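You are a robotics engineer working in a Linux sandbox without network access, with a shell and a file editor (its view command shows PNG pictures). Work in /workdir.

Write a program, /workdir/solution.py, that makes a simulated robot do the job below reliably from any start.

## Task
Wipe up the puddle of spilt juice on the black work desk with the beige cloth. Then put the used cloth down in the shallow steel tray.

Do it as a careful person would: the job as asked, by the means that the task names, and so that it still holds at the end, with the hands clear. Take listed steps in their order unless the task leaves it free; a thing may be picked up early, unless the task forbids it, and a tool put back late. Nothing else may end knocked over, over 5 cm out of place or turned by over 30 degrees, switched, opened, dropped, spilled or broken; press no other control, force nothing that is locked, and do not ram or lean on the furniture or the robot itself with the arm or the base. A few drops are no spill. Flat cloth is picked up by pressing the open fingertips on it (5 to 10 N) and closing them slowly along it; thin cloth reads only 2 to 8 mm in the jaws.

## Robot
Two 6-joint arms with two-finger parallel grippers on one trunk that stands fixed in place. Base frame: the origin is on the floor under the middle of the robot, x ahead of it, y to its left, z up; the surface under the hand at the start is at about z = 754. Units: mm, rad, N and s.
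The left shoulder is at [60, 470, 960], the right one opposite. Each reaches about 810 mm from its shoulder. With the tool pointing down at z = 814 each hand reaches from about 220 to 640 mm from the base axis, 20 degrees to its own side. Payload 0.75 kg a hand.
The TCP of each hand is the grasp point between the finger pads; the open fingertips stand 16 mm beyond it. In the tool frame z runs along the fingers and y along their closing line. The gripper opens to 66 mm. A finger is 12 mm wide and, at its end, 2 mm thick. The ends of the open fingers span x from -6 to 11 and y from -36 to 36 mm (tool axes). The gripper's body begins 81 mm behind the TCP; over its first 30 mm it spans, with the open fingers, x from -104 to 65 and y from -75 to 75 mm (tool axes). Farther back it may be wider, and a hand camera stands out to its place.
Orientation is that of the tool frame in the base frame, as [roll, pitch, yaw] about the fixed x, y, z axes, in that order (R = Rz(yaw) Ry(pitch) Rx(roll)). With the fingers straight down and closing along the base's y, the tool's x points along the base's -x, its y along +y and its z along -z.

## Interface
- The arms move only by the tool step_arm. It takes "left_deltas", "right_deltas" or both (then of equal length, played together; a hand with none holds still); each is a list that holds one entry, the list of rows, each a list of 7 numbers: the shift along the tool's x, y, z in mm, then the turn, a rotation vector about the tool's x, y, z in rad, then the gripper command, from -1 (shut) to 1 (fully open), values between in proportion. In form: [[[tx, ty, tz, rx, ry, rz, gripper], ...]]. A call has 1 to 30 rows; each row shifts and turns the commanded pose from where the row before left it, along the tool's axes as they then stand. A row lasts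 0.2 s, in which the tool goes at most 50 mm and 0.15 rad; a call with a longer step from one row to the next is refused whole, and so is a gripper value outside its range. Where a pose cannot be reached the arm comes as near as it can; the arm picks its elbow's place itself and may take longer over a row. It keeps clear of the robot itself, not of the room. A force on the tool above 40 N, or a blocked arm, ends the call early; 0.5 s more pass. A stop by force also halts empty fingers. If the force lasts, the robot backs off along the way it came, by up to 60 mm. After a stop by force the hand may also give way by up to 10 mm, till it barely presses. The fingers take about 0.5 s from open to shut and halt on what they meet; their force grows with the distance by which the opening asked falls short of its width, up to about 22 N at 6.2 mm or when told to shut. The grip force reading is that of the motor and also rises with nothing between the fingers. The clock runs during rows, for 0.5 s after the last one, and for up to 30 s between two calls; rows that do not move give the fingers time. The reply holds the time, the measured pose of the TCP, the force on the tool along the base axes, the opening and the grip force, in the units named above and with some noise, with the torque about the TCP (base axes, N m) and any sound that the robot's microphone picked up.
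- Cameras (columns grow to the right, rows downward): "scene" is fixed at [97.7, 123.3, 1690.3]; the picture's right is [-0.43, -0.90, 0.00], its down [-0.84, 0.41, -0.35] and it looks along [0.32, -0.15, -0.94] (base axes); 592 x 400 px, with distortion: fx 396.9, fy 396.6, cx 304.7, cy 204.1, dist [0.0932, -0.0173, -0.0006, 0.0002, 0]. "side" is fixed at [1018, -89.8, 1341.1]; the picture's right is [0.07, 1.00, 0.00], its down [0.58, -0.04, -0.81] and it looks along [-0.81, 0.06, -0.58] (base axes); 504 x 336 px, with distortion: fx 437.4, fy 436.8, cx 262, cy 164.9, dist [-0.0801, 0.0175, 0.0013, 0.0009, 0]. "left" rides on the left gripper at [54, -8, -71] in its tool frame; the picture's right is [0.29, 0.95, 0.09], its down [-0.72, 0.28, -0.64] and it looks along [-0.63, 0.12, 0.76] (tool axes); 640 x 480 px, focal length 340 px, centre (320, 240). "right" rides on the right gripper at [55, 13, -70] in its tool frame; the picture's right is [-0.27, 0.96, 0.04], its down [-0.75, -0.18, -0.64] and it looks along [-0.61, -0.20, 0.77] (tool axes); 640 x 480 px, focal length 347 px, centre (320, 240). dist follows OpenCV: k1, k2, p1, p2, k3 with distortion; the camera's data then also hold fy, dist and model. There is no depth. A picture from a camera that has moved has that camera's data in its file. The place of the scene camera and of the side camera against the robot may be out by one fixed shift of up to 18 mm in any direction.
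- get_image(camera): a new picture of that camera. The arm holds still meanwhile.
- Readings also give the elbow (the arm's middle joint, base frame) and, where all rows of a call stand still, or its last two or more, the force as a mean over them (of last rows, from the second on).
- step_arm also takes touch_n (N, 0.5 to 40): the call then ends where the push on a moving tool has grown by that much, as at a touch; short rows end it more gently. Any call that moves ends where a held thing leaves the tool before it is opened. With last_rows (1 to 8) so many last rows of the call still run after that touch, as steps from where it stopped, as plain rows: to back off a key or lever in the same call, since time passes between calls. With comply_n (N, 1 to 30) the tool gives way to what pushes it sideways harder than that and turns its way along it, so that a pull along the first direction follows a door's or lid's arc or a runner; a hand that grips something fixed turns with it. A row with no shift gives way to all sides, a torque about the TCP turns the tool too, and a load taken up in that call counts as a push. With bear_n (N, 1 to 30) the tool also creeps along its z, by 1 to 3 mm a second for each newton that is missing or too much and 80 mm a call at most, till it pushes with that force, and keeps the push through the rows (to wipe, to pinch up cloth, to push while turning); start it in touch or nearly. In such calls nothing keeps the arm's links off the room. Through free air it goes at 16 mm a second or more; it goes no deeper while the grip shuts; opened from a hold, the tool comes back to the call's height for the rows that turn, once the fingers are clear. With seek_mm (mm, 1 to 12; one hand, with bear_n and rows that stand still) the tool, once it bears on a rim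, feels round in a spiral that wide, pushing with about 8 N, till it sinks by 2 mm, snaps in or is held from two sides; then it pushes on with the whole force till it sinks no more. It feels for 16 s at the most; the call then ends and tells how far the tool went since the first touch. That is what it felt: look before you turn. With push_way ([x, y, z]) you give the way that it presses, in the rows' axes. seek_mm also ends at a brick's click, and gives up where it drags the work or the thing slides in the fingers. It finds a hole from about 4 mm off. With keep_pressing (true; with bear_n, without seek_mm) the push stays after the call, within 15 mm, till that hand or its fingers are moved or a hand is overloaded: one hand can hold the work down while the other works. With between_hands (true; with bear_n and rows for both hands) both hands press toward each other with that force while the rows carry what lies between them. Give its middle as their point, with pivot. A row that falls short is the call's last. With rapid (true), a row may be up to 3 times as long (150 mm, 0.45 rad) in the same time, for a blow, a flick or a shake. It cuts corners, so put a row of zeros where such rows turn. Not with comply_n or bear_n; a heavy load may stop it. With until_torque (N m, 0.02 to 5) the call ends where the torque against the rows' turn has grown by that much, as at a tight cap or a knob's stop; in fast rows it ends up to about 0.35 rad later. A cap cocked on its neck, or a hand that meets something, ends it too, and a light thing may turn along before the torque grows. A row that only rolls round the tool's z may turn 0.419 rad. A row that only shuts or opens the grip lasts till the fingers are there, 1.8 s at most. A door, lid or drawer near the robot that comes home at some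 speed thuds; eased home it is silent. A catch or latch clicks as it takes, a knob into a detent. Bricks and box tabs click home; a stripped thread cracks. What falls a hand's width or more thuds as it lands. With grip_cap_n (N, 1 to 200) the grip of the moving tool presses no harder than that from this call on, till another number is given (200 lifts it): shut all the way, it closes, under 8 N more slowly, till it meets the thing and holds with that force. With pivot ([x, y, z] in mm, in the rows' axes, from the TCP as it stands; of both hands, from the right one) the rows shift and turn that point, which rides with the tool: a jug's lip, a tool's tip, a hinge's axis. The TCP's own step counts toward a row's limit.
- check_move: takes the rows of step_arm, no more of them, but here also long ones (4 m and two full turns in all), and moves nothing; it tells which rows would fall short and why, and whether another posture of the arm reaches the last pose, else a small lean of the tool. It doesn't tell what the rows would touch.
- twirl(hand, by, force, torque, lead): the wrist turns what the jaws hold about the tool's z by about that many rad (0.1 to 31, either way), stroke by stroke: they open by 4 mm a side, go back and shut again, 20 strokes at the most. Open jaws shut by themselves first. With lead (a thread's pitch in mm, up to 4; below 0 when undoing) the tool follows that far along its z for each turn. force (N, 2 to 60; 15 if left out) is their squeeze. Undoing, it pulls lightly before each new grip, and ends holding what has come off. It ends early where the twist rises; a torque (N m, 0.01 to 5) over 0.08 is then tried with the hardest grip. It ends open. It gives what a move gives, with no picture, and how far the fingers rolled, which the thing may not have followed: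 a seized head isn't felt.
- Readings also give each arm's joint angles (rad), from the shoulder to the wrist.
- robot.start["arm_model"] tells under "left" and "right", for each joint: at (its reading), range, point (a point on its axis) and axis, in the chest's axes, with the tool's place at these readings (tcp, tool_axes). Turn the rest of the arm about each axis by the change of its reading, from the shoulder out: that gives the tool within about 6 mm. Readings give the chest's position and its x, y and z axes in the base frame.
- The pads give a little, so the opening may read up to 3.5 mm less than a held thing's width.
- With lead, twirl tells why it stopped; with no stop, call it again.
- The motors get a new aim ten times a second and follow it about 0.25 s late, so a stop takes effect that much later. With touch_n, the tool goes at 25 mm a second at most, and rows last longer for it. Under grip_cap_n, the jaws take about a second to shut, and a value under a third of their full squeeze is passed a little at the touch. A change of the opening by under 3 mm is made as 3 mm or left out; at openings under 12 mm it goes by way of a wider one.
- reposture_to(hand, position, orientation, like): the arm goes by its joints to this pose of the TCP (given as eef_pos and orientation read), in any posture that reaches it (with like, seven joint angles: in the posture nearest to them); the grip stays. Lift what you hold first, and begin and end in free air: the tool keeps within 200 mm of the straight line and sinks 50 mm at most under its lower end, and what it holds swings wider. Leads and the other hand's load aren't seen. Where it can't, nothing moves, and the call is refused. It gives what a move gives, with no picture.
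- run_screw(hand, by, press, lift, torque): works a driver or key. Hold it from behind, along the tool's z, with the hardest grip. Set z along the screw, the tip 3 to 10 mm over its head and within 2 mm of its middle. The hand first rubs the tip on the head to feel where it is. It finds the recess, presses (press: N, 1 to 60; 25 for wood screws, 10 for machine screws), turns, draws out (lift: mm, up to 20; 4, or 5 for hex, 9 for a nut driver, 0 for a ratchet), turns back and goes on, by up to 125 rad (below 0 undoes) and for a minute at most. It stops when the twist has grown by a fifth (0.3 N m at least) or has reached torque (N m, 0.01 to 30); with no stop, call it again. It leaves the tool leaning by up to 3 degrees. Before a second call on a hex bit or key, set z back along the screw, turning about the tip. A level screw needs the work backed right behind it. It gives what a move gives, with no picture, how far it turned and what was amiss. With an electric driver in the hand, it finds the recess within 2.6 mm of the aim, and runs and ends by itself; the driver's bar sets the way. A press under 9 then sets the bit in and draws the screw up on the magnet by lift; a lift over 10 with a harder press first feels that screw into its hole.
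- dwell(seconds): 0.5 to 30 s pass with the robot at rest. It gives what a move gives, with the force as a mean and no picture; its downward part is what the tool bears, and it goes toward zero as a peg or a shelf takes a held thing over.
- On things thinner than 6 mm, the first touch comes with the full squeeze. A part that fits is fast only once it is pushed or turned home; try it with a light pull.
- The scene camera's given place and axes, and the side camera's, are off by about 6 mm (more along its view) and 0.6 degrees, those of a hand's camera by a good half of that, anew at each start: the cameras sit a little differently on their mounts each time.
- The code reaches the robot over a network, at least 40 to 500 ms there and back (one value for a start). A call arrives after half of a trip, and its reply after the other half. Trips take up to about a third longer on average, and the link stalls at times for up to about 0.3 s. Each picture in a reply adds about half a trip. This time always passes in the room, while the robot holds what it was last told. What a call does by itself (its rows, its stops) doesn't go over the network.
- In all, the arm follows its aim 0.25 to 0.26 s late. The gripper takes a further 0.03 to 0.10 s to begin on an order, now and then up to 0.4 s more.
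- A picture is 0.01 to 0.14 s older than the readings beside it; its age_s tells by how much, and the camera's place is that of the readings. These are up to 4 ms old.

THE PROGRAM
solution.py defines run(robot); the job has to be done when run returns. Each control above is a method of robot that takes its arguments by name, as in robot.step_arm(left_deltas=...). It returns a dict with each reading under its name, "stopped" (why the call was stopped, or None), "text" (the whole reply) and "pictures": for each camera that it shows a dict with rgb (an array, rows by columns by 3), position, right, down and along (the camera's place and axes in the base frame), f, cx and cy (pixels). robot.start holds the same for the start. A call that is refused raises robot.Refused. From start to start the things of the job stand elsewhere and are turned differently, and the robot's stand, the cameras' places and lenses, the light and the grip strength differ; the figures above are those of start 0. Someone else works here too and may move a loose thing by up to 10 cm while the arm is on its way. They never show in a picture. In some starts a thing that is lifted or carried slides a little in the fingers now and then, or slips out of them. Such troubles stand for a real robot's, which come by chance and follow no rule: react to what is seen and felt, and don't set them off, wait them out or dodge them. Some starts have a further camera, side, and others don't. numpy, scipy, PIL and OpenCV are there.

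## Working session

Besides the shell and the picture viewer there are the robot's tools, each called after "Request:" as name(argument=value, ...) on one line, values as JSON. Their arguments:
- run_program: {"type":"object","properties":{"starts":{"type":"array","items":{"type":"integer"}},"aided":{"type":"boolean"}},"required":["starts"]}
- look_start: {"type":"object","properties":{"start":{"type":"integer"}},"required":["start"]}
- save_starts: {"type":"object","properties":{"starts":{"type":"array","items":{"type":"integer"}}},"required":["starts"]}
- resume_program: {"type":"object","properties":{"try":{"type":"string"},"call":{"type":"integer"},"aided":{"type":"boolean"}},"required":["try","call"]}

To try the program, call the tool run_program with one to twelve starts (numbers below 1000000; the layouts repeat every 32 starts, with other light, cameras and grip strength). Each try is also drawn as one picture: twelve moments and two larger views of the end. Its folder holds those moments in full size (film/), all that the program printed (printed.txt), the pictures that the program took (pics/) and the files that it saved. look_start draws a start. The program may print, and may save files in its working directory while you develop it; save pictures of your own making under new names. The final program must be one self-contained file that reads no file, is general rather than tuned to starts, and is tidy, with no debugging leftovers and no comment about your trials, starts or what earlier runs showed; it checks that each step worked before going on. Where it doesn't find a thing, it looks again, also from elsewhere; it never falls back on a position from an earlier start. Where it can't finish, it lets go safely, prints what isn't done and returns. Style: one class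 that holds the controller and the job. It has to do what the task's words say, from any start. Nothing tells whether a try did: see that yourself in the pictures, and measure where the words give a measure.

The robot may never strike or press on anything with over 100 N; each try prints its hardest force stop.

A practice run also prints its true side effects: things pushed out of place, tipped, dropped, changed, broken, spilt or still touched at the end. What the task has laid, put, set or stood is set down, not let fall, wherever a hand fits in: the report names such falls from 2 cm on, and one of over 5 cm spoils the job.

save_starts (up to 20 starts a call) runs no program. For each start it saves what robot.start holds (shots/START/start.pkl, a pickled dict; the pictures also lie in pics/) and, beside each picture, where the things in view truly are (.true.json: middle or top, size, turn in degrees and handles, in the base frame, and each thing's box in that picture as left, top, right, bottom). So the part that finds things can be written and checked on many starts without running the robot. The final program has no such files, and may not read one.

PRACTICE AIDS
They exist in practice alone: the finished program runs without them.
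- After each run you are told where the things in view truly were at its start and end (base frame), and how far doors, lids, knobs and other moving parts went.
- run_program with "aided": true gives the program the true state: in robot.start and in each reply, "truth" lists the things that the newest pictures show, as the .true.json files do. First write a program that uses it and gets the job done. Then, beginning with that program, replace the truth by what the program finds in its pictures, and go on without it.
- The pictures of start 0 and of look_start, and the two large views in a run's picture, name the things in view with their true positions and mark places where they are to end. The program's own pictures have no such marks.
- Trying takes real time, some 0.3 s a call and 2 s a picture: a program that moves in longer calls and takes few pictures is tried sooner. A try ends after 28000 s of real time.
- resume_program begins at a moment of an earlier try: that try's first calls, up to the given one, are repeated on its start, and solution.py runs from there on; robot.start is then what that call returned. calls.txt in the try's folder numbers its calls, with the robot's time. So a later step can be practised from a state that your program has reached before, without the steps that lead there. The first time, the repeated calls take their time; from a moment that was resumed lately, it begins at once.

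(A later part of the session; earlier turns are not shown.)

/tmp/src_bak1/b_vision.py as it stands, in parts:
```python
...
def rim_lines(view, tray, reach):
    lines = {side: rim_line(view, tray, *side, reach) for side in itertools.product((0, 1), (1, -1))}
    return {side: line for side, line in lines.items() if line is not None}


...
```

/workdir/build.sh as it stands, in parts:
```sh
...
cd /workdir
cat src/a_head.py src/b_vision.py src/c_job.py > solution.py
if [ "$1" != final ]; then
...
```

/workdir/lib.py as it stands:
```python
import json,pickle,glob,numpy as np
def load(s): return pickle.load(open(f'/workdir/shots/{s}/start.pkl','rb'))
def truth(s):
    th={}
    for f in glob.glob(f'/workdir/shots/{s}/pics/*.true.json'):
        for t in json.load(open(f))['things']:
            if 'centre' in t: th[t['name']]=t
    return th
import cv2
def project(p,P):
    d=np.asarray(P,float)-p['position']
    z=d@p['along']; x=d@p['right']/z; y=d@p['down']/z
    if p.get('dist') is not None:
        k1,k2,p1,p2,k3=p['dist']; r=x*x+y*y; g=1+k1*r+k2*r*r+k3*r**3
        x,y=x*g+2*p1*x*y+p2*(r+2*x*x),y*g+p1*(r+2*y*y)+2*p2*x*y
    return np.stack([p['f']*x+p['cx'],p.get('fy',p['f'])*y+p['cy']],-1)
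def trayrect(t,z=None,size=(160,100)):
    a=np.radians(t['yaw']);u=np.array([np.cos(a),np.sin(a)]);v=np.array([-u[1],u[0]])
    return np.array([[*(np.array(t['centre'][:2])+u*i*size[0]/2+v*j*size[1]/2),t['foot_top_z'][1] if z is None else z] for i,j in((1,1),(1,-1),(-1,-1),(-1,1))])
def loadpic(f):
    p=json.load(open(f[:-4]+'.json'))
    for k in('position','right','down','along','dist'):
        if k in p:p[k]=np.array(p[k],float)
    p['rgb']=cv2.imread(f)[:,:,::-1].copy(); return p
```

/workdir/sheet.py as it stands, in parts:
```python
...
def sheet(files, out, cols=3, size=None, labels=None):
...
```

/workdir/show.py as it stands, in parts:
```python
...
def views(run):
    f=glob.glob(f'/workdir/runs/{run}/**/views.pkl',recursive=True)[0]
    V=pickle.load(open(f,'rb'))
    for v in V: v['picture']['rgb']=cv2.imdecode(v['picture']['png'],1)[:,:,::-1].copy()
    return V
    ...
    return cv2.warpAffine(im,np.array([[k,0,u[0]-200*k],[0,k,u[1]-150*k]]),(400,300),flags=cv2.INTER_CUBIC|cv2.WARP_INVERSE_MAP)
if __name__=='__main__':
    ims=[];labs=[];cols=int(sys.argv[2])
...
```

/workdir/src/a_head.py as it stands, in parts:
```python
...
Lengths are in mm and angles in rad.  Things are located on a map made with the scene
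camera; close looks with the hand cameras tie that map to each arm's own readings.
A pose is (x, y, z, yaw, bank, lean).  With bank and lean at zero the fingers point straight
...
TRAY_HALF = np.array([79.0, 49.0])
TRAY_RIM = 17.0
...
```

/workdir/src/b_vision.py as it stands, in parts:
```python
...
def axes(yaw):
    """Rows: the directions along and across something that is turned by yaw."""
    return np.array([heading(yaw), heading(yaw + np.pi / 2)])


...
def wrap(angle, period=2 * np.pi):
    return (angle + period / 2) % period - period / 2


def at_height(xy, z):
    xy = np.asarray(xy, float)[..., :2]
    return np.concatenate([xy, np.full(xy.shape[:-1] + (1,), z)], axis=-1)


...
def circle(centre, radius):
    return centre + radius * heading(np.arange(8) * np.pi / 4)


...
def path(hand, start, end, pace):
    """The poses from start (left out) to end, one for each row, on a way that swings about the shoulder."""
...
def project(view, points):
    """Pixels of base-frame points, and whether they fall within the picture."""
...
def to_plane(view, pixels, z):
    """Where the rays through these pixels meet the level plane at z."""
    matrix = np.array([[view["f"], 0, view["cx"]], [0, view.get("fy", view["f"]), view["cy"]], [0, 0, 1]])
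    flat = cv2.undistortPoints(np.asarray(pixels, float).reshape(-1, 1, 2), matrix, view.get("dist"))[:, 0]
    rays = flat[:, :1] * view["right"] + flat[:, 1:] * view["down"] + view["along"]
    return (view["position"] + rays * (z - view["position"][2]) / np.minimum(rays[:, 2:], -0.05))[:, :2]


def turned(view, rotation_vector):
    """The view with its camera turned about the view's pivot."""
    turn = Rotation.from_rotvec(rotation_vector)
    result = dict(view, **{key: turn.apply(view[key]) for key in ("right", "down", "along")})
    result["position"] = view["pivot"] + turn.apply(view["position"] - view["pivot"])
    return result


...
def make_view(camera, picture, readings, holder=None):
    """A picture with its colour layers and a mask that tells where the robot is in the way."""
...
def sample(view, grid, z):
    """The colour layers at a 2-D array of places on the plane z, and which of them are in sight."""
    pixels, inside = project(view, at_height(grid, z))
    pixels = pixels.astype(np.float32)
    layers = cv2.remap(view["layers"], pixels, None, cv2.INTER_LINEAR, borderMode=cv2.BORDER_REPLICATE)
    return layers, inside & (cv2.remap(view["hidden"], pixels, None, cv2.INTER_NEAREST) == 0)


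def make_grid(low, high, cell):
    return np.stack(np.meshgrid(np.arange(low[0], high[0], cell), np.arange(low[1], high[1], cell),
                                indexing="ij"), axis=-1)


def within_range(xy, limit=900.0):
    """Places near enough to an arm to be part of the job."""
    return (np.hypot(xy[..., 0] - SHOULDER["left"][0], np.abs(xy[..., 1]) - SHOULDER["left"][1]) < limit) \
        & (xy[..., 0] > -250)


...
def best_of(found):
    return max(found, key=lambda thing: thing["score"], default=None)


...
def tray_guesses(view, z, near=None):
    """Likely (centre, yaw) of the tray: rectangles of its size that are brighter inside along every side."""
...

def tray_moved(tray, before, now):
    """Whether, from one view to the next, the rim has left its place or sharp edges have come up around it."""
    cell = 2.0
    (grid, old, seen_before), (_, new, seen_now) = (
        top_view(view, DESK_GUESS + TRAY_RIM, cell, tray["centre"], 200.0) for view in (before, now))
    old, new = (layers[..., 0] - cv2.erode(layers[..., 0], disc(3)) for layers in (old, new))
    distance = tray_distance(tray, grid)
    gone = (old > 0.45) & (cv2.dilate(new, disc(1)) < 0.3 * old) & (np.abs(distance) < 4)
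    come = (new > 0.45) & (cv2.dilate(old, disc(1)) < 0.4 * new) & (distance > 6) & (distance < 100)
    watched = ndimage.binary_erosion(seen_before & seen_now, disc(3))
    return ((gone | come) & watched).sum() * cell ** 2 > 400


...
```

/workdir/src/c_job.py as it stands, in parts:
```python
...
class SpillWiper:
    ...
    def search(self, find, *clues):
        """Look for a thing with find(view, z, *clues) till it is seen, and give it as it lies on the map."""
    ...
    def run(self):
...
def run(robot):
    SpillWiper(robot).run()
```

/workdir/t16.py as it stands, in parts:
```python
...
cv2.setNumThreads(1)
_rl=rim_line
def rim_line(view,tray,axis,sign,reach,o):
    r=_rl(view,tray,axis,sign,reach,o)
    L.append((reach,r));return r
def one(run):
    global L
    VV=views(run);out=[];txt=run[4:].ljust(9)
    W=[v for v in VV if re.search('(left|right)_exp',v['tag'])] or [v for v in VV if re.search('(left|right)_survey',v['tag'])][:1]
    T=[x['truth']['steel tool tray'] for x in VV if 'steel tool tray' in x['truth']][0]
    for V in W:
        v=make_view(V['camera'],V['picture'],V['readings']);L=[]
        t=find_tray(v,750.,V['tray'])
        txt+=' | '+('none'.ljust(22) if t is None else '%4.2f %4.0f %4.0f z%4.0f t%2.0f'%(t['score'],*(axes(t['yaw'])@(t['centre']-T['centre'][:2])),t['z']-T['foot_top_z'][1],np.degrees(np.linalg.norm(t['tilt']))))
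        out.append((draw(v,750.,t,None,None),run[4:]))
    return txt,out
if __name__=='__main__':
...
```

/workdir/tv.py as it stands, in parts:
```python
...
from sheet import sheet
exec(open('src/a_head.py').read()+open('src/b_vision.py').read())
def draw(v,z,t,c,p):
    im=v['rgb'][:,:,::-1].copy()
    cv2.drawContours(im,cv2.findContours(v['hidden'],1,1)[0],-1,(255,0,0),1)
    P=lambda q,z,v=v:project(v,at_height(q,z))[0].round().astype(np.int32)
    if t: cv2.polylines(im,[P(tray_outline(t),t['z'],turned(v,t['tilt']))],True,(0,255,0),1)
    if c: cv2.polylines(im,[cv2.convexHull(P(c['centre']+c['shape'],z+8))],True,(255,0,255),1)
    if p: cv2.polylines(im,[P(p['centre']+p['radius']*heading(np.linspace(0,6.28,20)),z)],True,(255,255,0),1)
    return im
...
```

View /workdir/view/a.png

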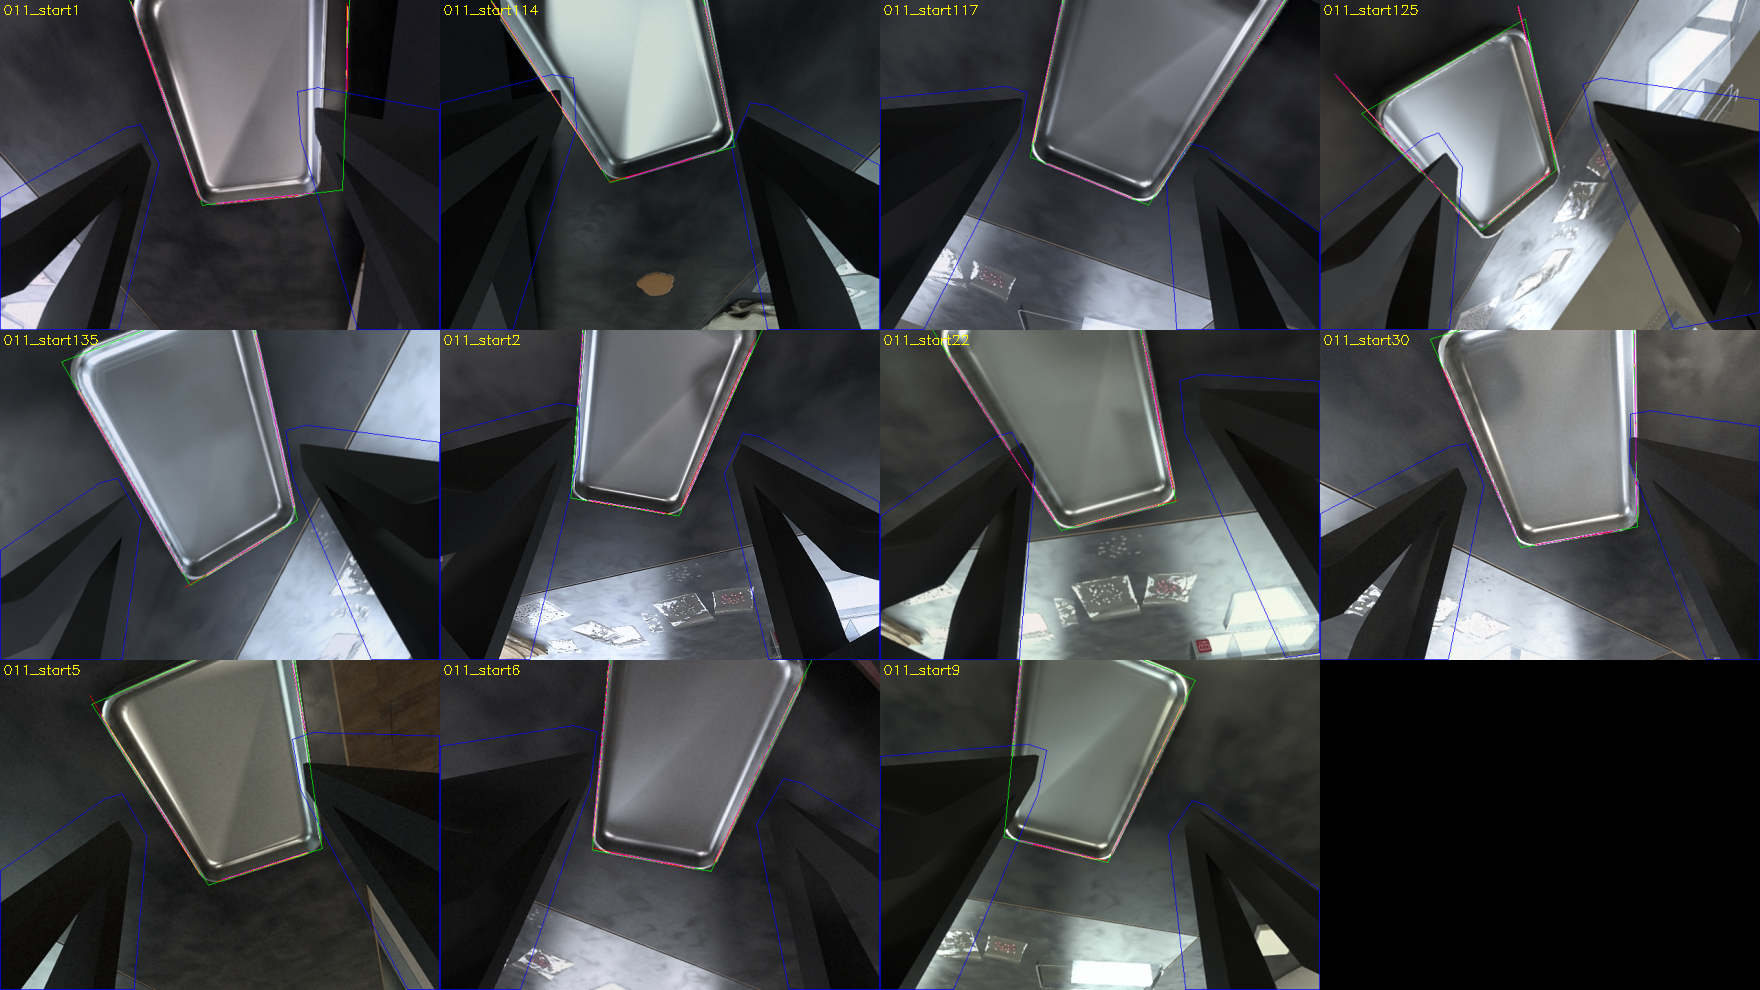

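```bash
cd /workdir && python3 - <<'E'
s=open('t16.py').read()
s=s.replace("T=[x['truth']['steel tool tray'] for x in VV if 'steel tool tray' in x['truth']][0]","T=([x['truth']['steel tool tray'] for x in VV if 'steel tool tray' in x['truth']] or [truth(int(run.split('start')[1]))['steel tool tray']])[0]").replace('Pool(8)','Pool(2)')
open('t16.py','w').write(s)
E
OMP_NUM_THREADS=1 python3 t16.py $(ls runs | grep -E '^012') 2>&1 | tail -14; cut -c1-200 $(find runs/012_start101 -name log.txt) | head -24
```

```text
start1    | 1.47   -8   -7 z  29 t 9 | 1.70   -1   -5 z  25 t 8 | 1.72    1   -4 z  19 t 7 | 1.51   33   -3 z  19 t 4
start101  | 1.52   -6  -11 z  17 t 3 | 1.86    9   -1 z  -2 t 1 | 1.50  -16   -6 z   8 t 4 | 1.53   -9   -8 z   9 t 3
start114  | 1.51   -2   -0 z  -2 t 3 | 1.55   -7   -1 z  -4 t 2 | 1.56   -6    1 z  -3 t 2 | 1.54   -6    2 z  -3 t 3
start117  | 1.51    0    2 z   2 t 4 | 1.52   -1   -0 z   2 t 4 | 1.53   -3    1 z   2 t 4 | 1.53   -3    2 z   2 t 3
start120  | none                   | none                   | none                   | 1.47  -34  -17 z  30 t 3
start125  | 1.25   26   -2 z   3 t 8 | 1.65   17   -6 z  12 t 9 | 1.66   16   -4 z   7 t 9 | 1.48   19   -2 z   1 t 8
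start129  | 1.18   -7   -6 z  29 t11 | none                   | 1.46    4   -1 z  12 t 7 | 1.54   38   -2 z  18 t 3
start135  | 1.84    2    6 z  -4 t 2 | 1.84    2    6 z  -5 t 2 | 1.85    2    5 z  -4 t 2 | 1.56    3    5 z  -4 t 2
start22   | 1.86   -0    1 z  -3 t 1 | 1.88    1    3 z  -3 t 1 | 1.78    1    3 z  -3 t 1 | 1.53    0    2 z  -3 t 0
start3    | 1.84    7   -1 z  -6 t 3 | 1.82    6   -2 z  -5 t 3 | 1.82    6   -2 z  -5 t 3 | 1.54    3   -1 z  -6 t 2
start37   | 1.65   21   -7 z  20 t 7 | 1.63   12   -6 z  15 t 5 | 1.86    8    1 z  -6 t 1 | 1.27  -31   -3 z   8 t 9
start9    | 1.86   -4   -6 z  -3 t 2 | 1.85   -3   -5 z  -2 t 2 | 1.83   -3   -4 z  -2 t 2 | 1.56   -3   -4 z  -1 t 2
    #1 t=2.8 l [282.7, 469.2, 1017.8] [-0.0, -0.0, -0.0] e=[2.7, -0.8, -2.2] F=[15.2, -1.0, 4.1] w=65.9
    #1 t=2.8 r [282.4, -467.8, 1017.9] [0.0, 1.0, -0.0] e=[2.4, 2.2, -2.1] F=[12.2, 1.4, 2.6] w=65.9
    #2 look scene
  locate tray <f> -> {'centre': [253.98, 281.41], 'yaw': -1.59, 'z': 767.0, 'tilt': [-0.0, 0.0, 0.0], 'score': 1.47}
  choose left <(16800, 6)> <(16800,)> look -> [255.28, 341.4, 915.0, -1.59, -0.0, 0.0]
    #3 t=7.9 l [258.2, 340.8, 919.7] [-90.0, 1.0, 1.0] e=[2.9, -0.6, 4.7] F=[1.5, 0.9, 7.4] w=65.9
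    #4 t=8.8 l [258.0, 340.5, 918.8] [-91.0, 1.0, 1.0] e=[2.7, -0.9, 3.8] F=[0.0, 1.2, 6.8] w=65.9
    #5 look left
  choose left <(16800, 6)> <(16800,)> look -> [255.61, 356.4, 880.0, -1.59, -0.0, 0.0]
    #6 t=10.7 l [258.7, 353.3, 884.7] [-91.0, 1.0, 1.0] e=[3.1, -3.1, 4.7] F=[0.8, -2.3, 7.7] w=65.9
    #7 look left
  choose left <(16800, 6)> <(16800,)> look -> [255.17, 336.4, 855.0, -1.59, -0.0, 0.0]
    #8 t=12.6 l [258.6, 335.5, 859.8] [-91.0, 1.0, 1.0] e=[3.4, -0.9, 4.8] F=[3.4, -0.6, 7.5] w=65.9
    #9 look left
  choose left <(16800, 6)> <(16800,)> look -> [254.67, 313.41, 855.0, -1.59, -0.0, 0.0]
    #10 t=14.3 l [253.6, 314.8, 855.8] [-91.0, 0.0, 0.0] e=[-1.1, 1.4, 0.8] F=[-9.6, 8.6, 0.2] w=65.9
    #11 look left
    #12 t=16.0 l [252.4, 314.4, 887.6] [-91.0, -1.0, -1.0] e=[-2.3, 1.0, -7.4] F=[0.9, 1.2, -11.6] w=65.9
    #13 t=19.2 l [278.5, 469.6, 1012.0] [-1.0, -1.0, -1.0] e=[-1.5, -0.4, -8.0] F=[2.4, -0.5, -10.3] w=65.9
```

```bash
cd /workdir && OMP_NUM_THREADS=1 python3 t16.py 012_start120 012_start125 012_start37 012_start101 >/dev/null
```

```text
(no output)
```

View /workdir/view/a.png

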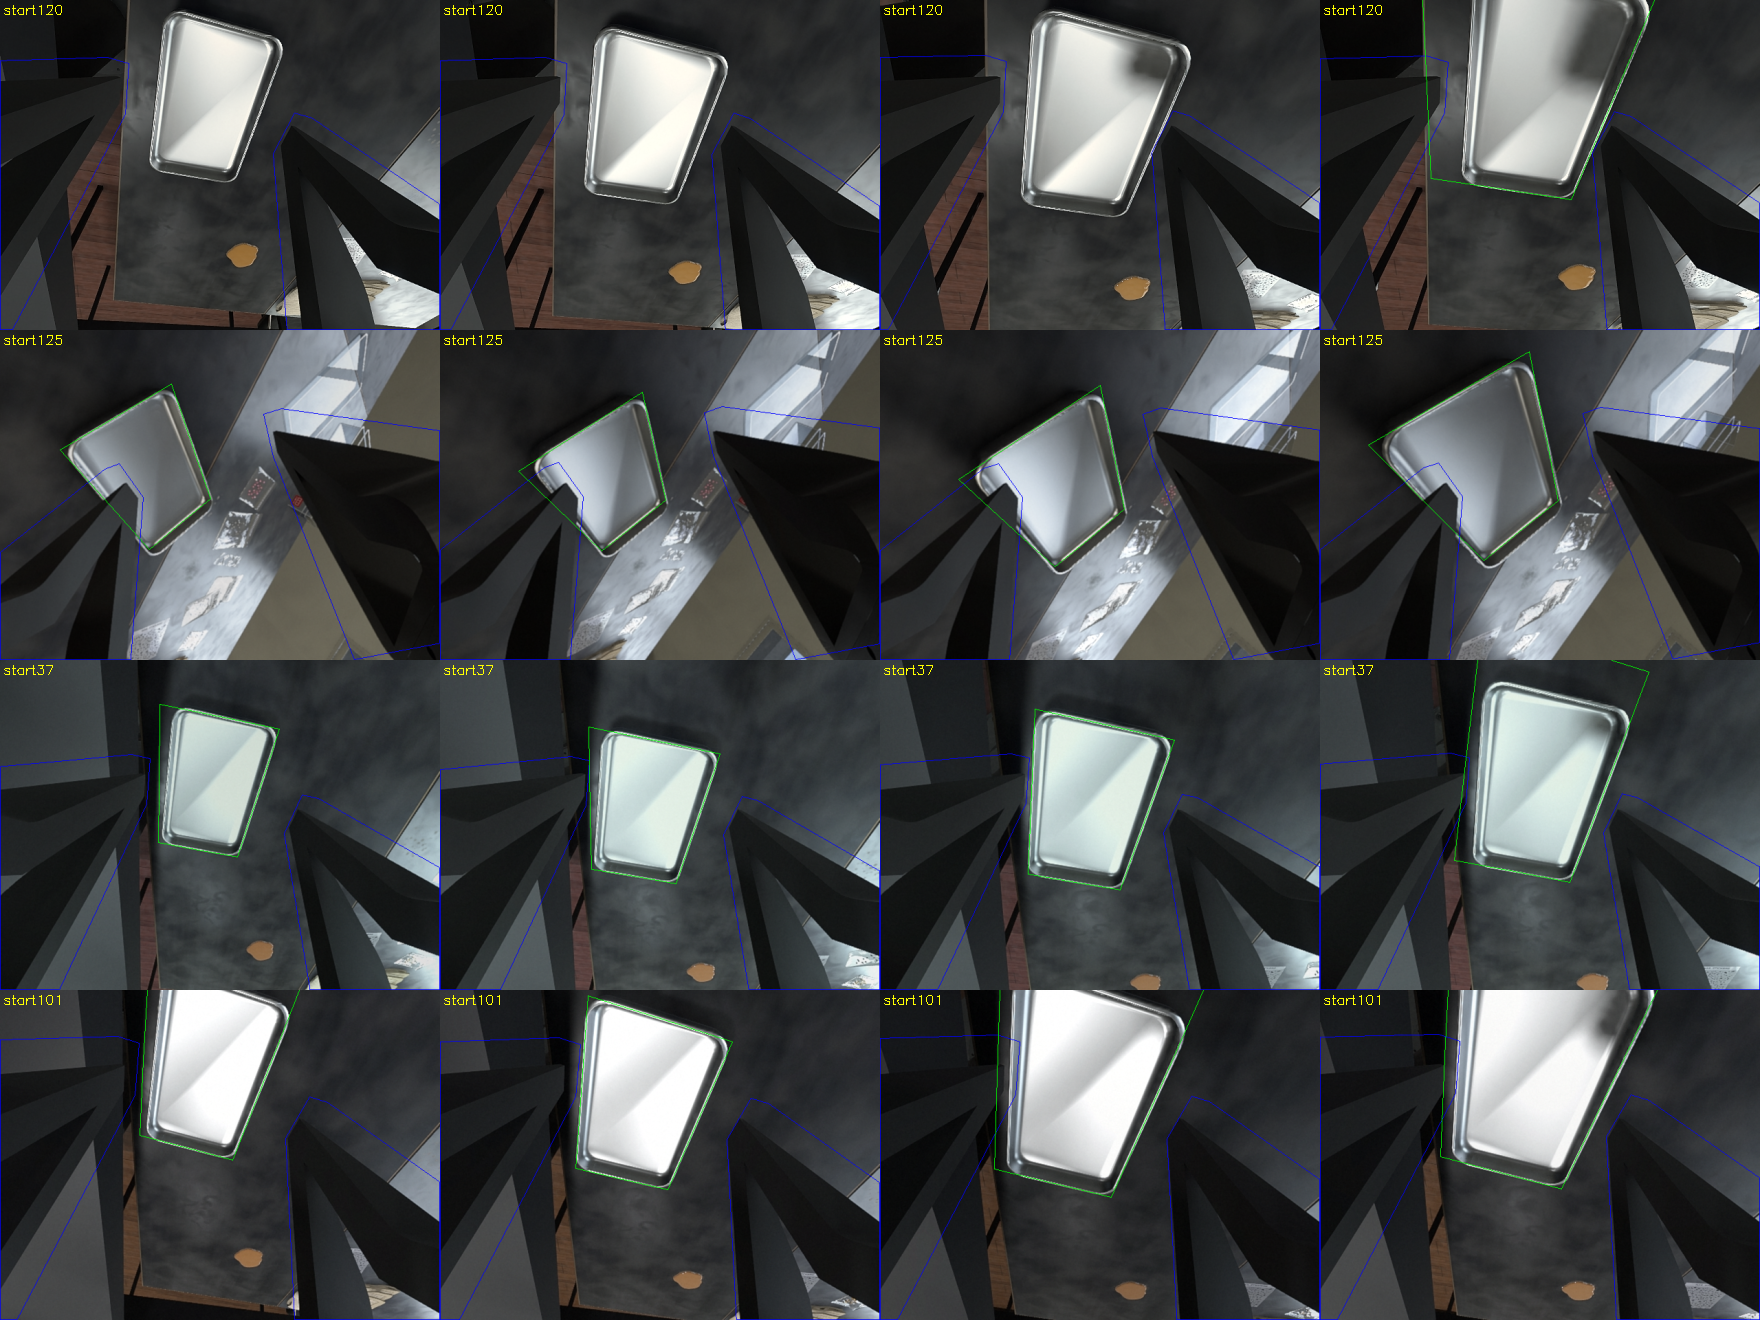

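```bash
cd /workdir && cp -r src /tmp/src_before_rim && sed -n 20,40p tv.py | cut -c1-240 && python3 - <<'E'
s=open('src/b_vision.py').read()
a=s.index('def rim_line(');b=s.index('def tray_moved(')
new='''def rim_lines(view, tray, axis, sign, reach):
    """Thin, bright, grey lines near one side of the tray, the clearest first: two pixels and the contrast of each."""
    normal, tangent = sign * axes(tray["yaw"])[axis], axes(tray["yaw"])[1 - axis]
    along = np.arange(14 - TRAY_HALF[1 - axis], TRAY_HALF[1 - axis] - 13, 2.0)
    across = np.arange(-reach, reach + 13, 0.25)
    gap, band = (9, 13) if view["on_hand"] else (21, 31)
    count = len(across) - 52
    found = []
    for slope in np.linspace(-1, 1, 29) * min(reach / 100, 0.14):
        line = tray["centre"] + along[:, None] * (tangent + slope * normal) + TRAY_HALF[axis] * normal
        layers, seen = sample(view, line[:, None] + across[:, None] * normal, tray["z"])
        clear = seen[:, :count] & seen[:, gap + 8:][:, :count]
        rows = clear.sum(axis=0)
        if rows[np.abs(across[:count]) < reach / 2].min() < 10:
            continue
        outside = cv2.dilate(layers[..., 0] * seen, np.ones((1, band), np.uint8))[:, gap + band // 2:][:, :count]
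        step = (layers[:, :count, 0] - 2 * np.maximum(layers[:, :count, 1] - 0.15, 0) - outside) * clear
        contrast = step.sum(axis=0) / np.maximum(rows, 10)
        merit = np.clip(step, -0.1, 0.25).sum(axis=0) / np.maximum(rows, 10) + 0.04 * contrast
        for peak in np.flatnonzero((contrast == ndimage.maximum_filter1d(contrast, 17)) & (rows > 0)):
            found.append((merit[peak], line[clear[:, peak]][[0, -1]] + across[peak] * normal, contrast[peak]))
    lines = []
    for _, ends, contrast in sorted(found, key=lambda line: -line[0]):
        if all(contrast > 0.15 and abs((ends - other).mean(axis=0) @ normal) > 4 for other, _ in lines):
            lines.append((ends, contrast))
    return [(project(view, at_height(ends, tray["z"]))[0], contrast) for ends, contrast in lines]


def fit_tray(view, z, centre, yaw):
    """Fit the rim to the lines that suit it best.  Seen from a hand, that also gives its height and the hand's tilt."""
    spread = np.array([9.0, 0.04, 0.04, 1e-4] if view["on_hand"] else [0.01, 1e-5, 1e-5, 0.02])
    state = np.array([*centre, yaw, 0.0, 0.0, 0.0, 0.0])

    def unpack(state):
        return {"centre": state[:2], "yaw": state[2], "z": z + TRAY_RIM + state[3], "tilt": np.append(state[4:6], 0)}

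    def misfit(state, lines):
        tray = unpack(state)
        level = turned(view, tray["tilt"])
        errors = [(to_plane(level, pixels, tray["z"]) - tray["centre"]) @ axes(tray["yaw"])[axis] * sign
                  - TRAY_HALF[axis] * (1 + state[6]) for (axis, sign), (pixels, _) in lines.items()]
        return np.concatenate([*errors, 0.4 * state[3:] / spread])

    def fit(state, lines):
        result = least_squares(misfit, state, args=(lines,), x_scale=[1, 1, 0.01, *spread], max_nfev=3)
        return {"state": result.x, "lines": lines, "error": np.abs(result.fun).max(),
                "score": sum(min(contrast, 0.7) for _, contrast in lines.values()) - result.cost}

    for reach, choices in ((26.0, 3), (6.0, 1)) if view["on_hand"] else ((9.0, 2), (4.0, 1)):
        tray = unpack(state)
        sides = {side: rim_lines(turned(view, tray["tilt"]), tray, *side, reach)[:choices]
                 for side in itertools.product((0, 1), (1, -1))}
        sides = {side: lines for side, lines in sides.items() if lines}
        if len(sides) < 3:
            return None
        best = best_of([fit(state, dict(zip(sides, lines))) for lines in itertools.product(*sides.values())])
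        state = best["state"]
    tray = unpack(state)
    local = make_grid(-TRAY_HALF - 24, TRAY_HALF + 24, 2.0)
    layers, seen = sample(turned(view, tray["tilt"]), tray["centre"] + local @ axes(tray["yaw"]), tray["z"])
    beyond = (np.abs(local) - TRAY_HALF).max(axis=-1)
    floor, around = seen & (beyond < -12), seen & (beyond > 8)
    if floor.sum() < 200 or around.sum() < 200:
        return None
    brighter, warmer = (np.median(layers[floor], axis=0) - np.median(layers[around], axis=0))[:2]
    contrast = min(contrast for _, contrast in best["lines"].values())
    tray["score"] = min(contrast, 0.6) + min(brighter, 0.6) + 0.3 * (len(sides) == 4) - 0.15 * best["error"]
    return tray if contrast > 0.12 and brighter > -0.1 and warmer < 0.2 and best["error"] < 3 else None


def find_tray(view, z, before=None):
    """The tray.  If it was seen before, only that neighbourhood is searched, and a fainter rim will do there."""
    if before is None:
        guesses = tray_guesses(view, z)
    else:
        guesses = [(before["centre"], before["yaw"])] + tray_guesses(view, z, before["centre"])
    found = []
    for centre, yaw in guesses:
        tray = fit_tray(view, z, centre, yaw)
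        if tray is not None:
            if before is not None and np.linalg.norm(tray["centre"] - before["centre"]) < 40 \\
                    and abs(wrap(tray["yaw"] - before["yaw"], np.pi)) < 0.2:
                tray["score"] += 0.4
            found.append(tray)
    return best_of([tray for tray in found if tray["score"] > 0.95 and within_range(tray["centre"])])


'''
open('src/b_vision.py','w').write(s[:a]+new+s[b:])
t=open('t16.py').read()
a=t.index('_rl=rim_line');b=t.index('def one')
t=t[:a]+t[b:]
t=t.replace("t=find_tray(v,750.,V['tray'])","t0=time.process_time();t=find_tray(v,750.,V['tray']);t0=time.process_time()-t0").replace("return txt,out","return txt+' cpu %.1f'%t0,out")
open('t16.py','w').write(t)
E
OMP_NUM_THREADS=1 python3 t16.py $(ls runs | grep -E '^01[012]|^009') 2>&1 | tail -40
```

```text
        t0=time.process_time();v=make_view(cam,d['pictures'][cam],d)
        t1=time.process_time();t=find_tray(v,750.)
        t2=time.process_time();c=find_flat_cloth(v,750.,t)
        t3=time.process_time();p=find_puddle(v,750.,np.mean([x['centre'] for x in (t,c) if x] or [np.array([400.,0])],axis=0));T+=np.diff([t0,t1,t2,t3,time.process_time()])
        o=f'{s:3d} ';bad=False
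        if t is None:o+='NO TRAY ';bad=True
        else:
            o+=f"tray sc={t['score']:.2f} "
            if 'steel tool tray' in th:
                e=t['centre']-th['steel tool tray']['centre'][:2];o+=f"{e.round()} {np.degrees(wrap(t['yaw']-np.radians(th['steel tool tray']['yaw']),np.pi)):.1f} "
                bad|=np.linalg.norm(e)>40
        if c is None:o+='NO CLOTH ';bad=True
        else:
            o+=f"| cloth sc={c['score']:.2f} {c['width']:.0f} "
            if 'beige cloth' in th:
                e=c['centre']-th['beige cloth']['centre'][:2];o+=f'{e.round()} ';bad|=np.linalg.norm(e)>40
        if p is None:o+='NO PUDDLE';bad=True
        else:
            o+=f"| pud sc={p['score']:.2f} r={p['radius']:.0f} {p['centre'].round()}"
            if c: dd=np.linalg.norm(p['centre']-c['centre']);o+=f' d={dd:.0f}';bad|=abs(dd-230)>50
        if bad or len(sys.argv)>2 or os.environ.get('ALL'): print(o,'BAD' if bad else '')
start13   | 1.44  -19    0 z  -5 t 2 cpu 0.6
start20   | 1.56   -3    7 z  -0 t 1 cpu 0.5
start5    | 1.56   15    2 z   0 t 2 cpu 0.6
start8    | 1.41   -5   -7 z   1 t 0 cpu 0.6
start10   | 1.37  -14   -0 z  -1 t 4 cpu 0.6
start114  | 1.48   -8    7 z  13 t 5 cpu 0.6
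start116  | 1.58   -3    1 z  -0 t 1 cpu 0.7
start136  | 1.46    1   -4 z   0 t 0 cpu 0.6
start14   | 1.52    0    1 z  -4 t 3 cpu 0.7
start21   | 1.53  -17   -5 z  -1 t 3 cpu 0.6
start23   | 1.35  -20    2 z  -6 t 4 cpu 0.6
start27   | none                   cpu 0.5
start3    | 1.55    2   -0 z  -6 t 2 cpu 0.7
start72   | 1.57   -2   -1 z   3 t 1 cpu 0.6
start1    | 1.57   17    2 z   0 t 1 cpu 0.6
start114  | 1.56   -7    1 z  -3 t 2 cpu 0.7
start117  | 1.55  -18    3 z   2 t 3 cpu 0.6
start125  | 1.33   23   -2 z -20 t 3 cpu 0.6
start135  | 1.55    3    5 z  -4 t 2 cpu 0.5
start2    | 1.52    3   -3 z  -3 t 2 cpu 0.6
start22   | 1.50    1    3 z  -3 t 0 cpu 0.7
start30   | 1.50    0   -1 z -14 t 2 cpu 0.6
start5    | 1.84   -3    1 z   1 t 1 cpu 0.7
start6    | 1.53   -5   -3 z  -3 t 1 cpu 0.7
start9    | 1.56   -2   -5 z  -1 t 1 cpu 0.7
start1    | 1.84    6    3 z  -0 t 0 | 1.88    5    4 z  -0 t 0 | 1.87    4    3 z   1 t 1 | 1.57    3    2 z   1 t 1 cpu 0.6
start101  | 1.57    7   -0 z  -3 t 1 | 1.86    9   -1 z  -2 t 1 | 1.87    9   -1 z  -2 t 1 | 1.57   11   -2 z  -2 t 1 cpu 0.7
start114  | 1.50  -15   -0 z  -1 t 4 | 1.56   -6   -1 z  -3 t 2 | 1.55   -5    1 z  -2 t 2 | 1.56   -8    1 z  -3 t 2 cpu 0.6
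start117  | 1.51    1    1 z   2 t 4 | 1.54  -15    1 z   2 t 3 | 1.54  -17    2 z   2 t 3 | 1.54  -16    3 z   1 t 3 cpu 0.6
start120  | 1.82    1   -1 z  -6 t 4 | 1.82    1    1 z  -5 t 4 | 1.80   -1    1 z  -6 t 4 | 1.53    2   -1 z  -6 t 3 cpu 0.7
start125  | 1.47   14    2 z  -2 t 2 | 1.20   29    1 z -24 t 3 | 1.27   26   -2 z -19 t 3 | 1.46   -7    2 z  -3 t 2 cpu 0.6
start129  | 1.83   10    6 z  -4 t 1 | 1.84   10    6 z  -4 t 1 | 1.84   10    7 z  -3 t 1 | 1.54    8    5 z  -3 t 2 cpu 0.5
start135  | 1.84    2    6 z  -4 t 2 | 1.84    1    6 z  -4 t 2 | 1.82    2    5 z  -5 t 2 | 1.56    3    5 z  -5 t 2 cpu 0.6
start22   | 1.86    0    3 z  -3 t 0 | 1.86    1    4 z  -3 t 0 | 1.76    1    4 z  -3 t 0 | 1.51    1    3 z  -3 t 0 cpu 0.7
start3    | 1.83    8   -2 z  -7 t 3 | 1.82    6   -2 z  -5 t 3 | 1.82    6   -1 z  -5 t 3 | 1.55    2   -1 z  -6 t 2 cpu 0.7
start37   | 1.82    7    2 z  -7 t 1 | 1.82    7    2 z  -7 t 1 | 1.83    7    1 z  -5 t 1 | 1.82    7    2 z  -7 t 1 cpu 0.7
start9    | 1.86   -4   -6 z  -2 t 2 | 1.86   -3   -4 z  -2 t 2 | 1.86   -3   -3 z  -2 t 2 | 1.56   -0   -4 z  -1 t 1 cpu 0.8
```

```bash
cd /workdir && python3 - <<'E'
s=open('src/b_vision.py').read()
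s=s.replace('''    gap, band = (9, 13) if view["on_hand"] else (21, 31)
    count = len(across) - 52
''','''    gap, band = (15, 13) if view["on_hand"] else (21, 31)
    count = len(across) - 52
''')
s=s.replace('''    lines = []
    for _, ends, contrast in sorted(found, key=lambda line: -line[0]):
        if all(contrast > 0.15 and abs((ends - other).mean(axis=0) @ normal) > 4 for other, _ in lines):
            lines.append((ends, contrast))
    return [(project(view, at_height(ends, tray["z"]))[0], contrast) for ends, contrast in lines]
''','''    lines = []
    for _, ends, contrast in sorted(found, key=lambda line: -line[0]):
        outward = (ends.mean(axis=0) - tray["centre"]) @ normal
        if all(contrast > 0.15 and abs(outward - other["outward"]) > 4 for other in lines):
            lines.append({"pixels": project(view, at_height(ends, tray["z"]))[0], "contrast": contrast,
                          "outward": outward})
    return lines
''')
s=s.replace('''the clearest first: two pixels and the contrast of each."""''','''the clearest first; none if that side is hidden."""''')
s=s.replace('''        errors = [(to_plane(level, pixels, tray["z"]) - tray["centre"]) @ axes(tray["yaw"])[axis] * sign
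                  - TRAY_HALF[axis] * (1 + state[6]) for (axis, sign), (pixels, _) in lines.items()]''','''        errors = [(to_plane(level, line["pixels"], tray["z"]) - tray["centre"]) @ axes(tray["yaw"])[axis] * sign
                  - TRAY_HALF[axis] * (1 + state[6]) for (axis, sign), line in lines.items()]''')
s=s.replace('''        return {"state": result.x, "lines": lines, "error": np.abs(result.fun).max(),
                "score": sum(min(contrast, 0.7) for _, contrast in lines.values()) - result.cost}''','''        merit = sum(min(line["contrast"], 0.7) + 0.015 * line["outward"] for line in lines.values())
        return {"state": result.x, "error": np.abs(result.fun).max(), "score": merit - result.cost,
                "contrast": min(line["contrast"] for line in lines.values())}''')
s=s.replace('''    contrast = min(contrast for _, contrast in best["lines"].values())
    tray["score"] = min(contrast, 0.6) + min(brighter, 0.6) + 0.3 * (len(sides) == 4) - 0.15 * best["error"]
    return tray if contrast > 0.12 and''','''    tray["score"] = min(best["contrast"], 0.6) + min(brighter, 0.6) + 0.3 * (len(sides) == 4) - 0.15 * best["error"]
    return tray if best["contrast"] > 0.12 and''')
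open('src/b_vision.py','w').write(s)
E
OMP_NUM_THREADS=1 python3 t16.py $(ls runs | grep -E '^01[012]|^009') 2>&1 | tail -40 | sed 's/ cpu.*//'
```

```text
start13   | 1.52    1   -0 z  -6 t 1
start20   | 1.55   -1    7 z  -1 t 1
start5    | 1.55   -2    2 z   1 t 1
start8    | 1.53    4    7 z   1 t 0
start10   | 1.52    4   -1 z  -2 t 3
start114  | 1.33   21    2 z  -4 t 4
start116  | 1.57   -4    1 z  -0 t 1
start136  | 1.54    2   -3 z   0 t 0
start14   | 1.54    2    3 z  -6 t 2
start21   | 1.41   22   -6 z -16 t 1
start23   | 1.40  -12    2 z  -9 t 3
start27   | none                  
start3    | 1.54    5   -0 z  -6 t 2
start72   | 1.57   -3   -1 z   3 t 1
start1    | 1.57    3    2 z   1 t 1
start114  | 1.54  -24    1 z  -4 t 3
start117  | 1.54   -2    2 z   2 t 3
start125  | 1.70   22    1 z  -5 t 7
start135  | 1.55    4    6 z  -6 t 2
start2    | 1.51    6   -1 z  -6 t 1
start22   | 1.53    1    3 z  -4 t 1
start30   | 1.53   -3    5 z   1 t 2
start5    | 1.84   -3    2 z   1 t 1
start6    | 1.52   -7   -3 z  -4 t 1
start9    | 1.56   -2   -5 z  -2 t 1
start1    | 1.87    4    4 z  -0 t 1 | 1.87    4    3 z  -0 t 1 | 1.88    4    3 z   1 t 1 | 1.57    3    2 z   1 t 1
start101  | 1.58   10   -0 z  -4 t 1 | 1.87    9   -1 z  -2 t 1 | 1.58    9   -1 z  -4 t 1 | 1.58   12   -2 z  -2 t 1
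start114  | 1.50  -15   -1 z  -7 t 4 | 1.50  -11    0 z  -9 t 4 | 1.56   -6    0 z  -4 t 2 | 1.52  -10    2 z  -5 t 4
start117  | 1.52    1    2 z   2 t 4 | 1.12   39    1 z -31 t 3 | 1.53   -1    0 z   2 t 3 | 1.54   -1    3 z   2 t 3
start120  | 1.80   -0   -1 z  -8 t 4 | 1.81    1    1 z  -6 t 4 | 1.81    0    1 z  -6 t 4 | 1.54    2   -0 z  -4 t 3
start125  | 1.47   14    3 z  -4 t 2 | 1.14   32   17 z -50 t 3 | 1.34   27   -2 z -21 t 3 | 1.70   22    2 z  -6 t 7
start129  | 1.83   10    7 z  -5 t 1 | 1.84   10    8 z  -3 t 1 | 1.76   10   -8 z  -3 t 2 | 1.54   10    6 z  -2 t 1
start135  | 1.83    3    9 z  -7 t 3 | 1.84    3    8 z  -6 t 2 | 1.84    2    7 z  -6 t 2 | 1.55    4    7 z  -6 t 2
start22   | 1.83    0    2 z  -5 t 0 | 1.87    1    4 z  -5 t 0 | 1.79    1    3 z  -4 t 1 | 1.54    1    3 z  -4 t 1
start3    | 1.84    7   -3 z  -8 t 3 | 1.83    6   -1 z  -4 t 3 | 1.83    5   -2 z  -5 t 3 | 1.55    3   -1 z  -6 t 2
start37   | 1.82    7    1 z  -8 t 1 | 1.83    8    2 z  -6 t 1 | 1.82    8    2 z  -7 t 1 | 1.43    4    0 z  -6 t 2
start9    | 1.83   -7   -4 z  -7 t 3 | 1.86   -2   -5 z  -2 t 2 | 1.85   -2   -4 z  -2 t 2 | 1.56    0   -4 z  -2 t 1
```

```bash
cd /workdir && cat > t17.py <<'E'
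import sys,re,os,pickle
from show import views
from multiprocessing import Pool
from lib import truth
import cv2,numpy as np
cv2.setNumThreads(1)
if not os.path.exists('/tmp/close.pkl'):
    D=[]
    for run in sorted(r for r in os.listdir('runs') if r>'009'):
        try: VV=views(run)
        except IndexError: continue
        W=[v for v in VV if re.search('(left|right)_exp',v['tag'])] or [v for v in VV if re.search('(left|right)_survey',v['tag'])][:1]
        T=([x['truth']['steel tool tray'] for x in VV if 'steel tool tray' in x['truth']] or [truth(int(run.split('start')[1]))['steel tool tray']])[0]
        D+=[(run[1:3]+'/'+run[9:]+'.'+str(i),V,T) for i,V in enumerate(W)]
    pickle.dump(D,open('/tmp/close.pkl','wb'))
D=pickle.load(open('/tmp/close.pkl','rb'))
def go(sub):
    src=open('src/a_head.py').read()+open('src/b_vision.py').read()
    for a,b in sub:
        assert a in src,a
        src=src.replace(a,b)
    G={};exec(src,G);bad=[];E=[]
    for n,V,T in D:
        t=G['find_tray'](G['make_view'](V['camera'],V['picture'],V['readings']),750.,V['tray'])
        if t is None: bad.append(n+':none');continue
        e=np.append(G['axes'](t['yaw'])@(t['centre']-T['centre'][:2]),[t['z']-T['foot_top_z'][1],np.degrees(np.linalg.norm(t['tilt'])),t.get('cost',0)])
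        if abs(e[0])>13 or abs(e[1])>9 or abs(e[2]+2)>8: bad.append(n+':'+str(e.round(1).tolist()))
        else: E.append(e)
    return f'{[b for a,b in sub]}\n  mean {np.mean(E,0).round(1)} sd {np.std(E,0).round(1)} max {np.max(E,0).round(1)} bad {bad}'
if __name__=='__main__':
    for r in Pool(2).imap(go,eval(sys.argv[1])): print(r)
E
sed -i 's/"error": np.abs(result.fun).max(), "score"/"error": np.abs(result.fun).max(), "cost": result.cost, "score"/; s/^    tray\["score"\] = min(best/    tray["cost"] = best["cost"]\n&/' src/b_vision.py
OMP_NUM_THREADS=1 python3 t17.py "[[('(15, 13)',g),('0.015 * line',w)] for g in ('(9, 43)','(9, 25)','(9, 13)') for w in ('0.015 * line','0.03 * line')]" | cut -c1-900
```

```text
['(9, 43)', '0.015 * line']
  mean [ 1.7  1.1 -2.7  1.7  0.1] sd [4.9 3.2 2.7 1.1 0.1] max [10.7  7.   3.2  4.2  0.5] bad ['10/10.0:[-14.8, 0.3, -1.1, 3.9, 0.3]', '10/114.0:[-5.0, 6.4, 12.0, 4.2, 0.7]', '10/21.0:[25.5, -3.6, 11.6, 8.8, 4.8]', '10/23.0:[-19.4, 2.3, -6.2, 4.4, 0.5]', '10/27.0:none', '11/125.0:[19.4, -1.1, 1.2, 8.2, 10.8]', '12/117.1:none', '12/125.0:[14.1, 2.1, -2.5, 2.0, 0.1]', '12/125.1:[17.5, -5.9, 11.5, 9.4, 3.0]', '12/125.2:[17.3, -5.3, 4.8, 8.8, 7.0]', '12/125.3:[21.7, 2.6, -4.3, 7.1, 10.0]']
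['(9, 43)', '0.03 * line']
  mean [ 1.5  1.1 -2.7  1.7  0.1] sd [4.9 3.2 2.7 1.  0.1] max [10.7  7.   3.2  4.2  0.5] bad ['10/10.0:[-14.8, 0.3, -1.1, 3.9, 0.3]', '10/114.0:[-5.0, 6.4, 12.0, 4.2, 0.7]', '10/21.0:[25.5, -3.6, 11.6, 8.8, 4.8]', '10/27.0:none', '11/125.0:[19.4, -1.1, 1.2, 8.2, 10.8]', '12/117.1:none', '12/125.0:[14.1, 2.1, -2.5, 2.0, 0.1]', '12/125.1:[17.5, -5.9, 11.5, 9.4, 3.0]', '12/125.2:[17.3, -5.3, 4.8, 8.8, 7.0]', '12/125.3:[21.7, 2.6, -4.3, 7.1, 10.0]', '12/129.3:[40.1, -3.7, 17.1, 3.4, 0.4]']
['(9, 25)', '0.015 * line']
  mean [ 1.4  1.2 -2.8  1.7  0.1] sd [5.  3.1 2.7 1.1 0.1] max [10.9  6.9  3.3  4.3  0.7] bad ['10/10.0:[-13.7, 0.4, -1.0, 3.8, 0.3]', '10/114.0:[-4.6, 6.5, 12.1, 4.1, 0.7]', '10/21.0:[24.5, -3.4, 11.4, 8.5, 6.0]', '10/27.0:none', '11/125.0:[-13.3, 1.4, -4.1, 1.3, 0.1]', '12/117.1:none', '12/125.0:[14.1, 2.1, -2.3, 2.0, 0.2]', '12/125.1:[28.8, 0.7, -24.7, 2.8, 1.2]', '12/125.2:[15.9, -5.2, 8.1, 9.3, 5.6]', '12/125.3:[23.0, -1.7, -19.8, 3.0, 0.3]']
['(9, 25)', '0.03 * line']
  mean [ 1.6  1.2 -2.7  1.7  0.1] sd [4.8 3.1 2.7 1.1 0.1] max [10.9  6.9  3.3  4.3  0.7] bad ['10/10.0:[-13.7, 0.4, -1.0, 3.8, 0.3]', '10/114.0:[-4.6, 6.5, 12.1, 4.1, 0.7]', '10/21.0:[24.5, -3.4, 11.4, 8.5, 6.0]', '10/27.0:none', '11/125.0:[-13.3, 1.4, -4.1, 1.3, 0.1]', '12/117.1:none', '12/125.0:[14.1, 2.1, -2.3, 2.0, 0.2]', '12/125.1:[28.8, 0.7, -24.7, 2.8, 1.2]', '12/125.2:[15.9, -5.2, 8.1, 9.3, 5.6]', '12/125.3:[23.0, -1.7, -19.8, 3.0, 0.3]', '12/129.3:[40.1, -3.7, 17.1, 3.4, 0.4]']
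['(9, 13)', '0.015 * line']
  mean [ 1.6  1.2 -2.5  1.8  0.1] sd [4.8 3.1 2.7 1.1 0.1] max [12.1  6.8  3.3  4.3  0.7] bad ['10/10.0:[-14.0, -0.1, -0.8, 3.6, 0.2]', '10/114.0:[-7.6, 6.7, 12.5, 4.6, 0.8]', '10/21.0:[18.7, -7.4, -15.8, 2.9, 0.9]', '10/23.0:[-19.6, 1.6, -6.2, 4.4, 0.5]', '10/27.0:none', '11/125.0:[21.2, 0.1, -3.3, 7.5, 4.6]', '12/117.1:[36.5, -0.8, -26.4, 3.6, 2.8]', '12/125.0:[14.2, 2.3, -2.0, 2.1, 0.2]', '12/125.1:[28.7, 0.8, -23.9, 3.0, 1.4]', '12/125.2:[26.1, -1.8, -19.4, 3.4, 0.5]', '12/37.3:none']
['(9, 13)', '0.03 * line']
  mean [ 1.6  1.1 -2.5  1.7  0.2] sd [4.8 3.1 2.7 1.1 0.1] max [12.1  6.8  3.3  4.3  0.7] bad ['10/10.0:[-14.0, -0.1, -0.8, 3.6, 0.2]', '10/114.0:[-7.6, 6.7, 12.5, 4.6, 0.8]', '10/21.0:[18.7, -7.4, -15.8, 2.9, 0.9]', '10/27.0:none', '11/125.0:[21.2, 0.1, -3.3, 7.5, 4.6]', '12/117.1:[36.5, -0.8, -26.4, 3.6, 2.8]', '12/125.0:[14.2, 2.3, -2.0, 2.1, 0.2]', '12/125.1:[28.7, 0.8, -23.9, 3.0, 1.4]', '12/125.2:[26.1, -1.8, -19.4, 3.4, 0.5]', '12/129.3:[40.1, -3.7, 17.1, 3.4, 0.4]', '12/37.3:none']
```

```bash
cd /workdir && sed -i 's/(15, 13) if view/(9, 25) if view/' src/b_vision.py && cat > t18.py <<'E'
import sys,pickle
exec(open('tv.py').read().split("if __name__")[0])
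D={n:(V,T) for n,V,T in pickle.load(open('/tmp/close.pkl','rb'))};ims=[]
for n in sys.argv[1:]:
    V,T=D[n];v=make_view(V['camera'],V['picture'],V['readings'])
    t=find_tray(v,750.,V['tray']);im=draw(v,750.,t,None,None)
    for side in itertools.product((0,1),(1,-1)):
        for i,l in enumerate(rim_lines(v,V['tray'],*side,26.)[:3]):
            p=l['pixels'].astype(int)
            for q in p: cv2.circle(im,tuple(q.tolist()),2,[(0,0,255),(0,255,255),(255,0,255)][i],-1)
            cv2.putText(im,'%.1f'%l['contrast'],tuple((p[0]+(p[1]-p[0])*(i+1)//4).tolist()),0,.45,[(0,0,255),(0,255,255),(255,0,255)][i])
    ims.append(im)
sheet(ims,'view/a.png',3,(600,450),sys.argv[1:])
E
python3 t18.py 10/10.0 10/114.0 10/21.0 10/27.0 12/117.1 12/125.2
```

```text
(no output)
```

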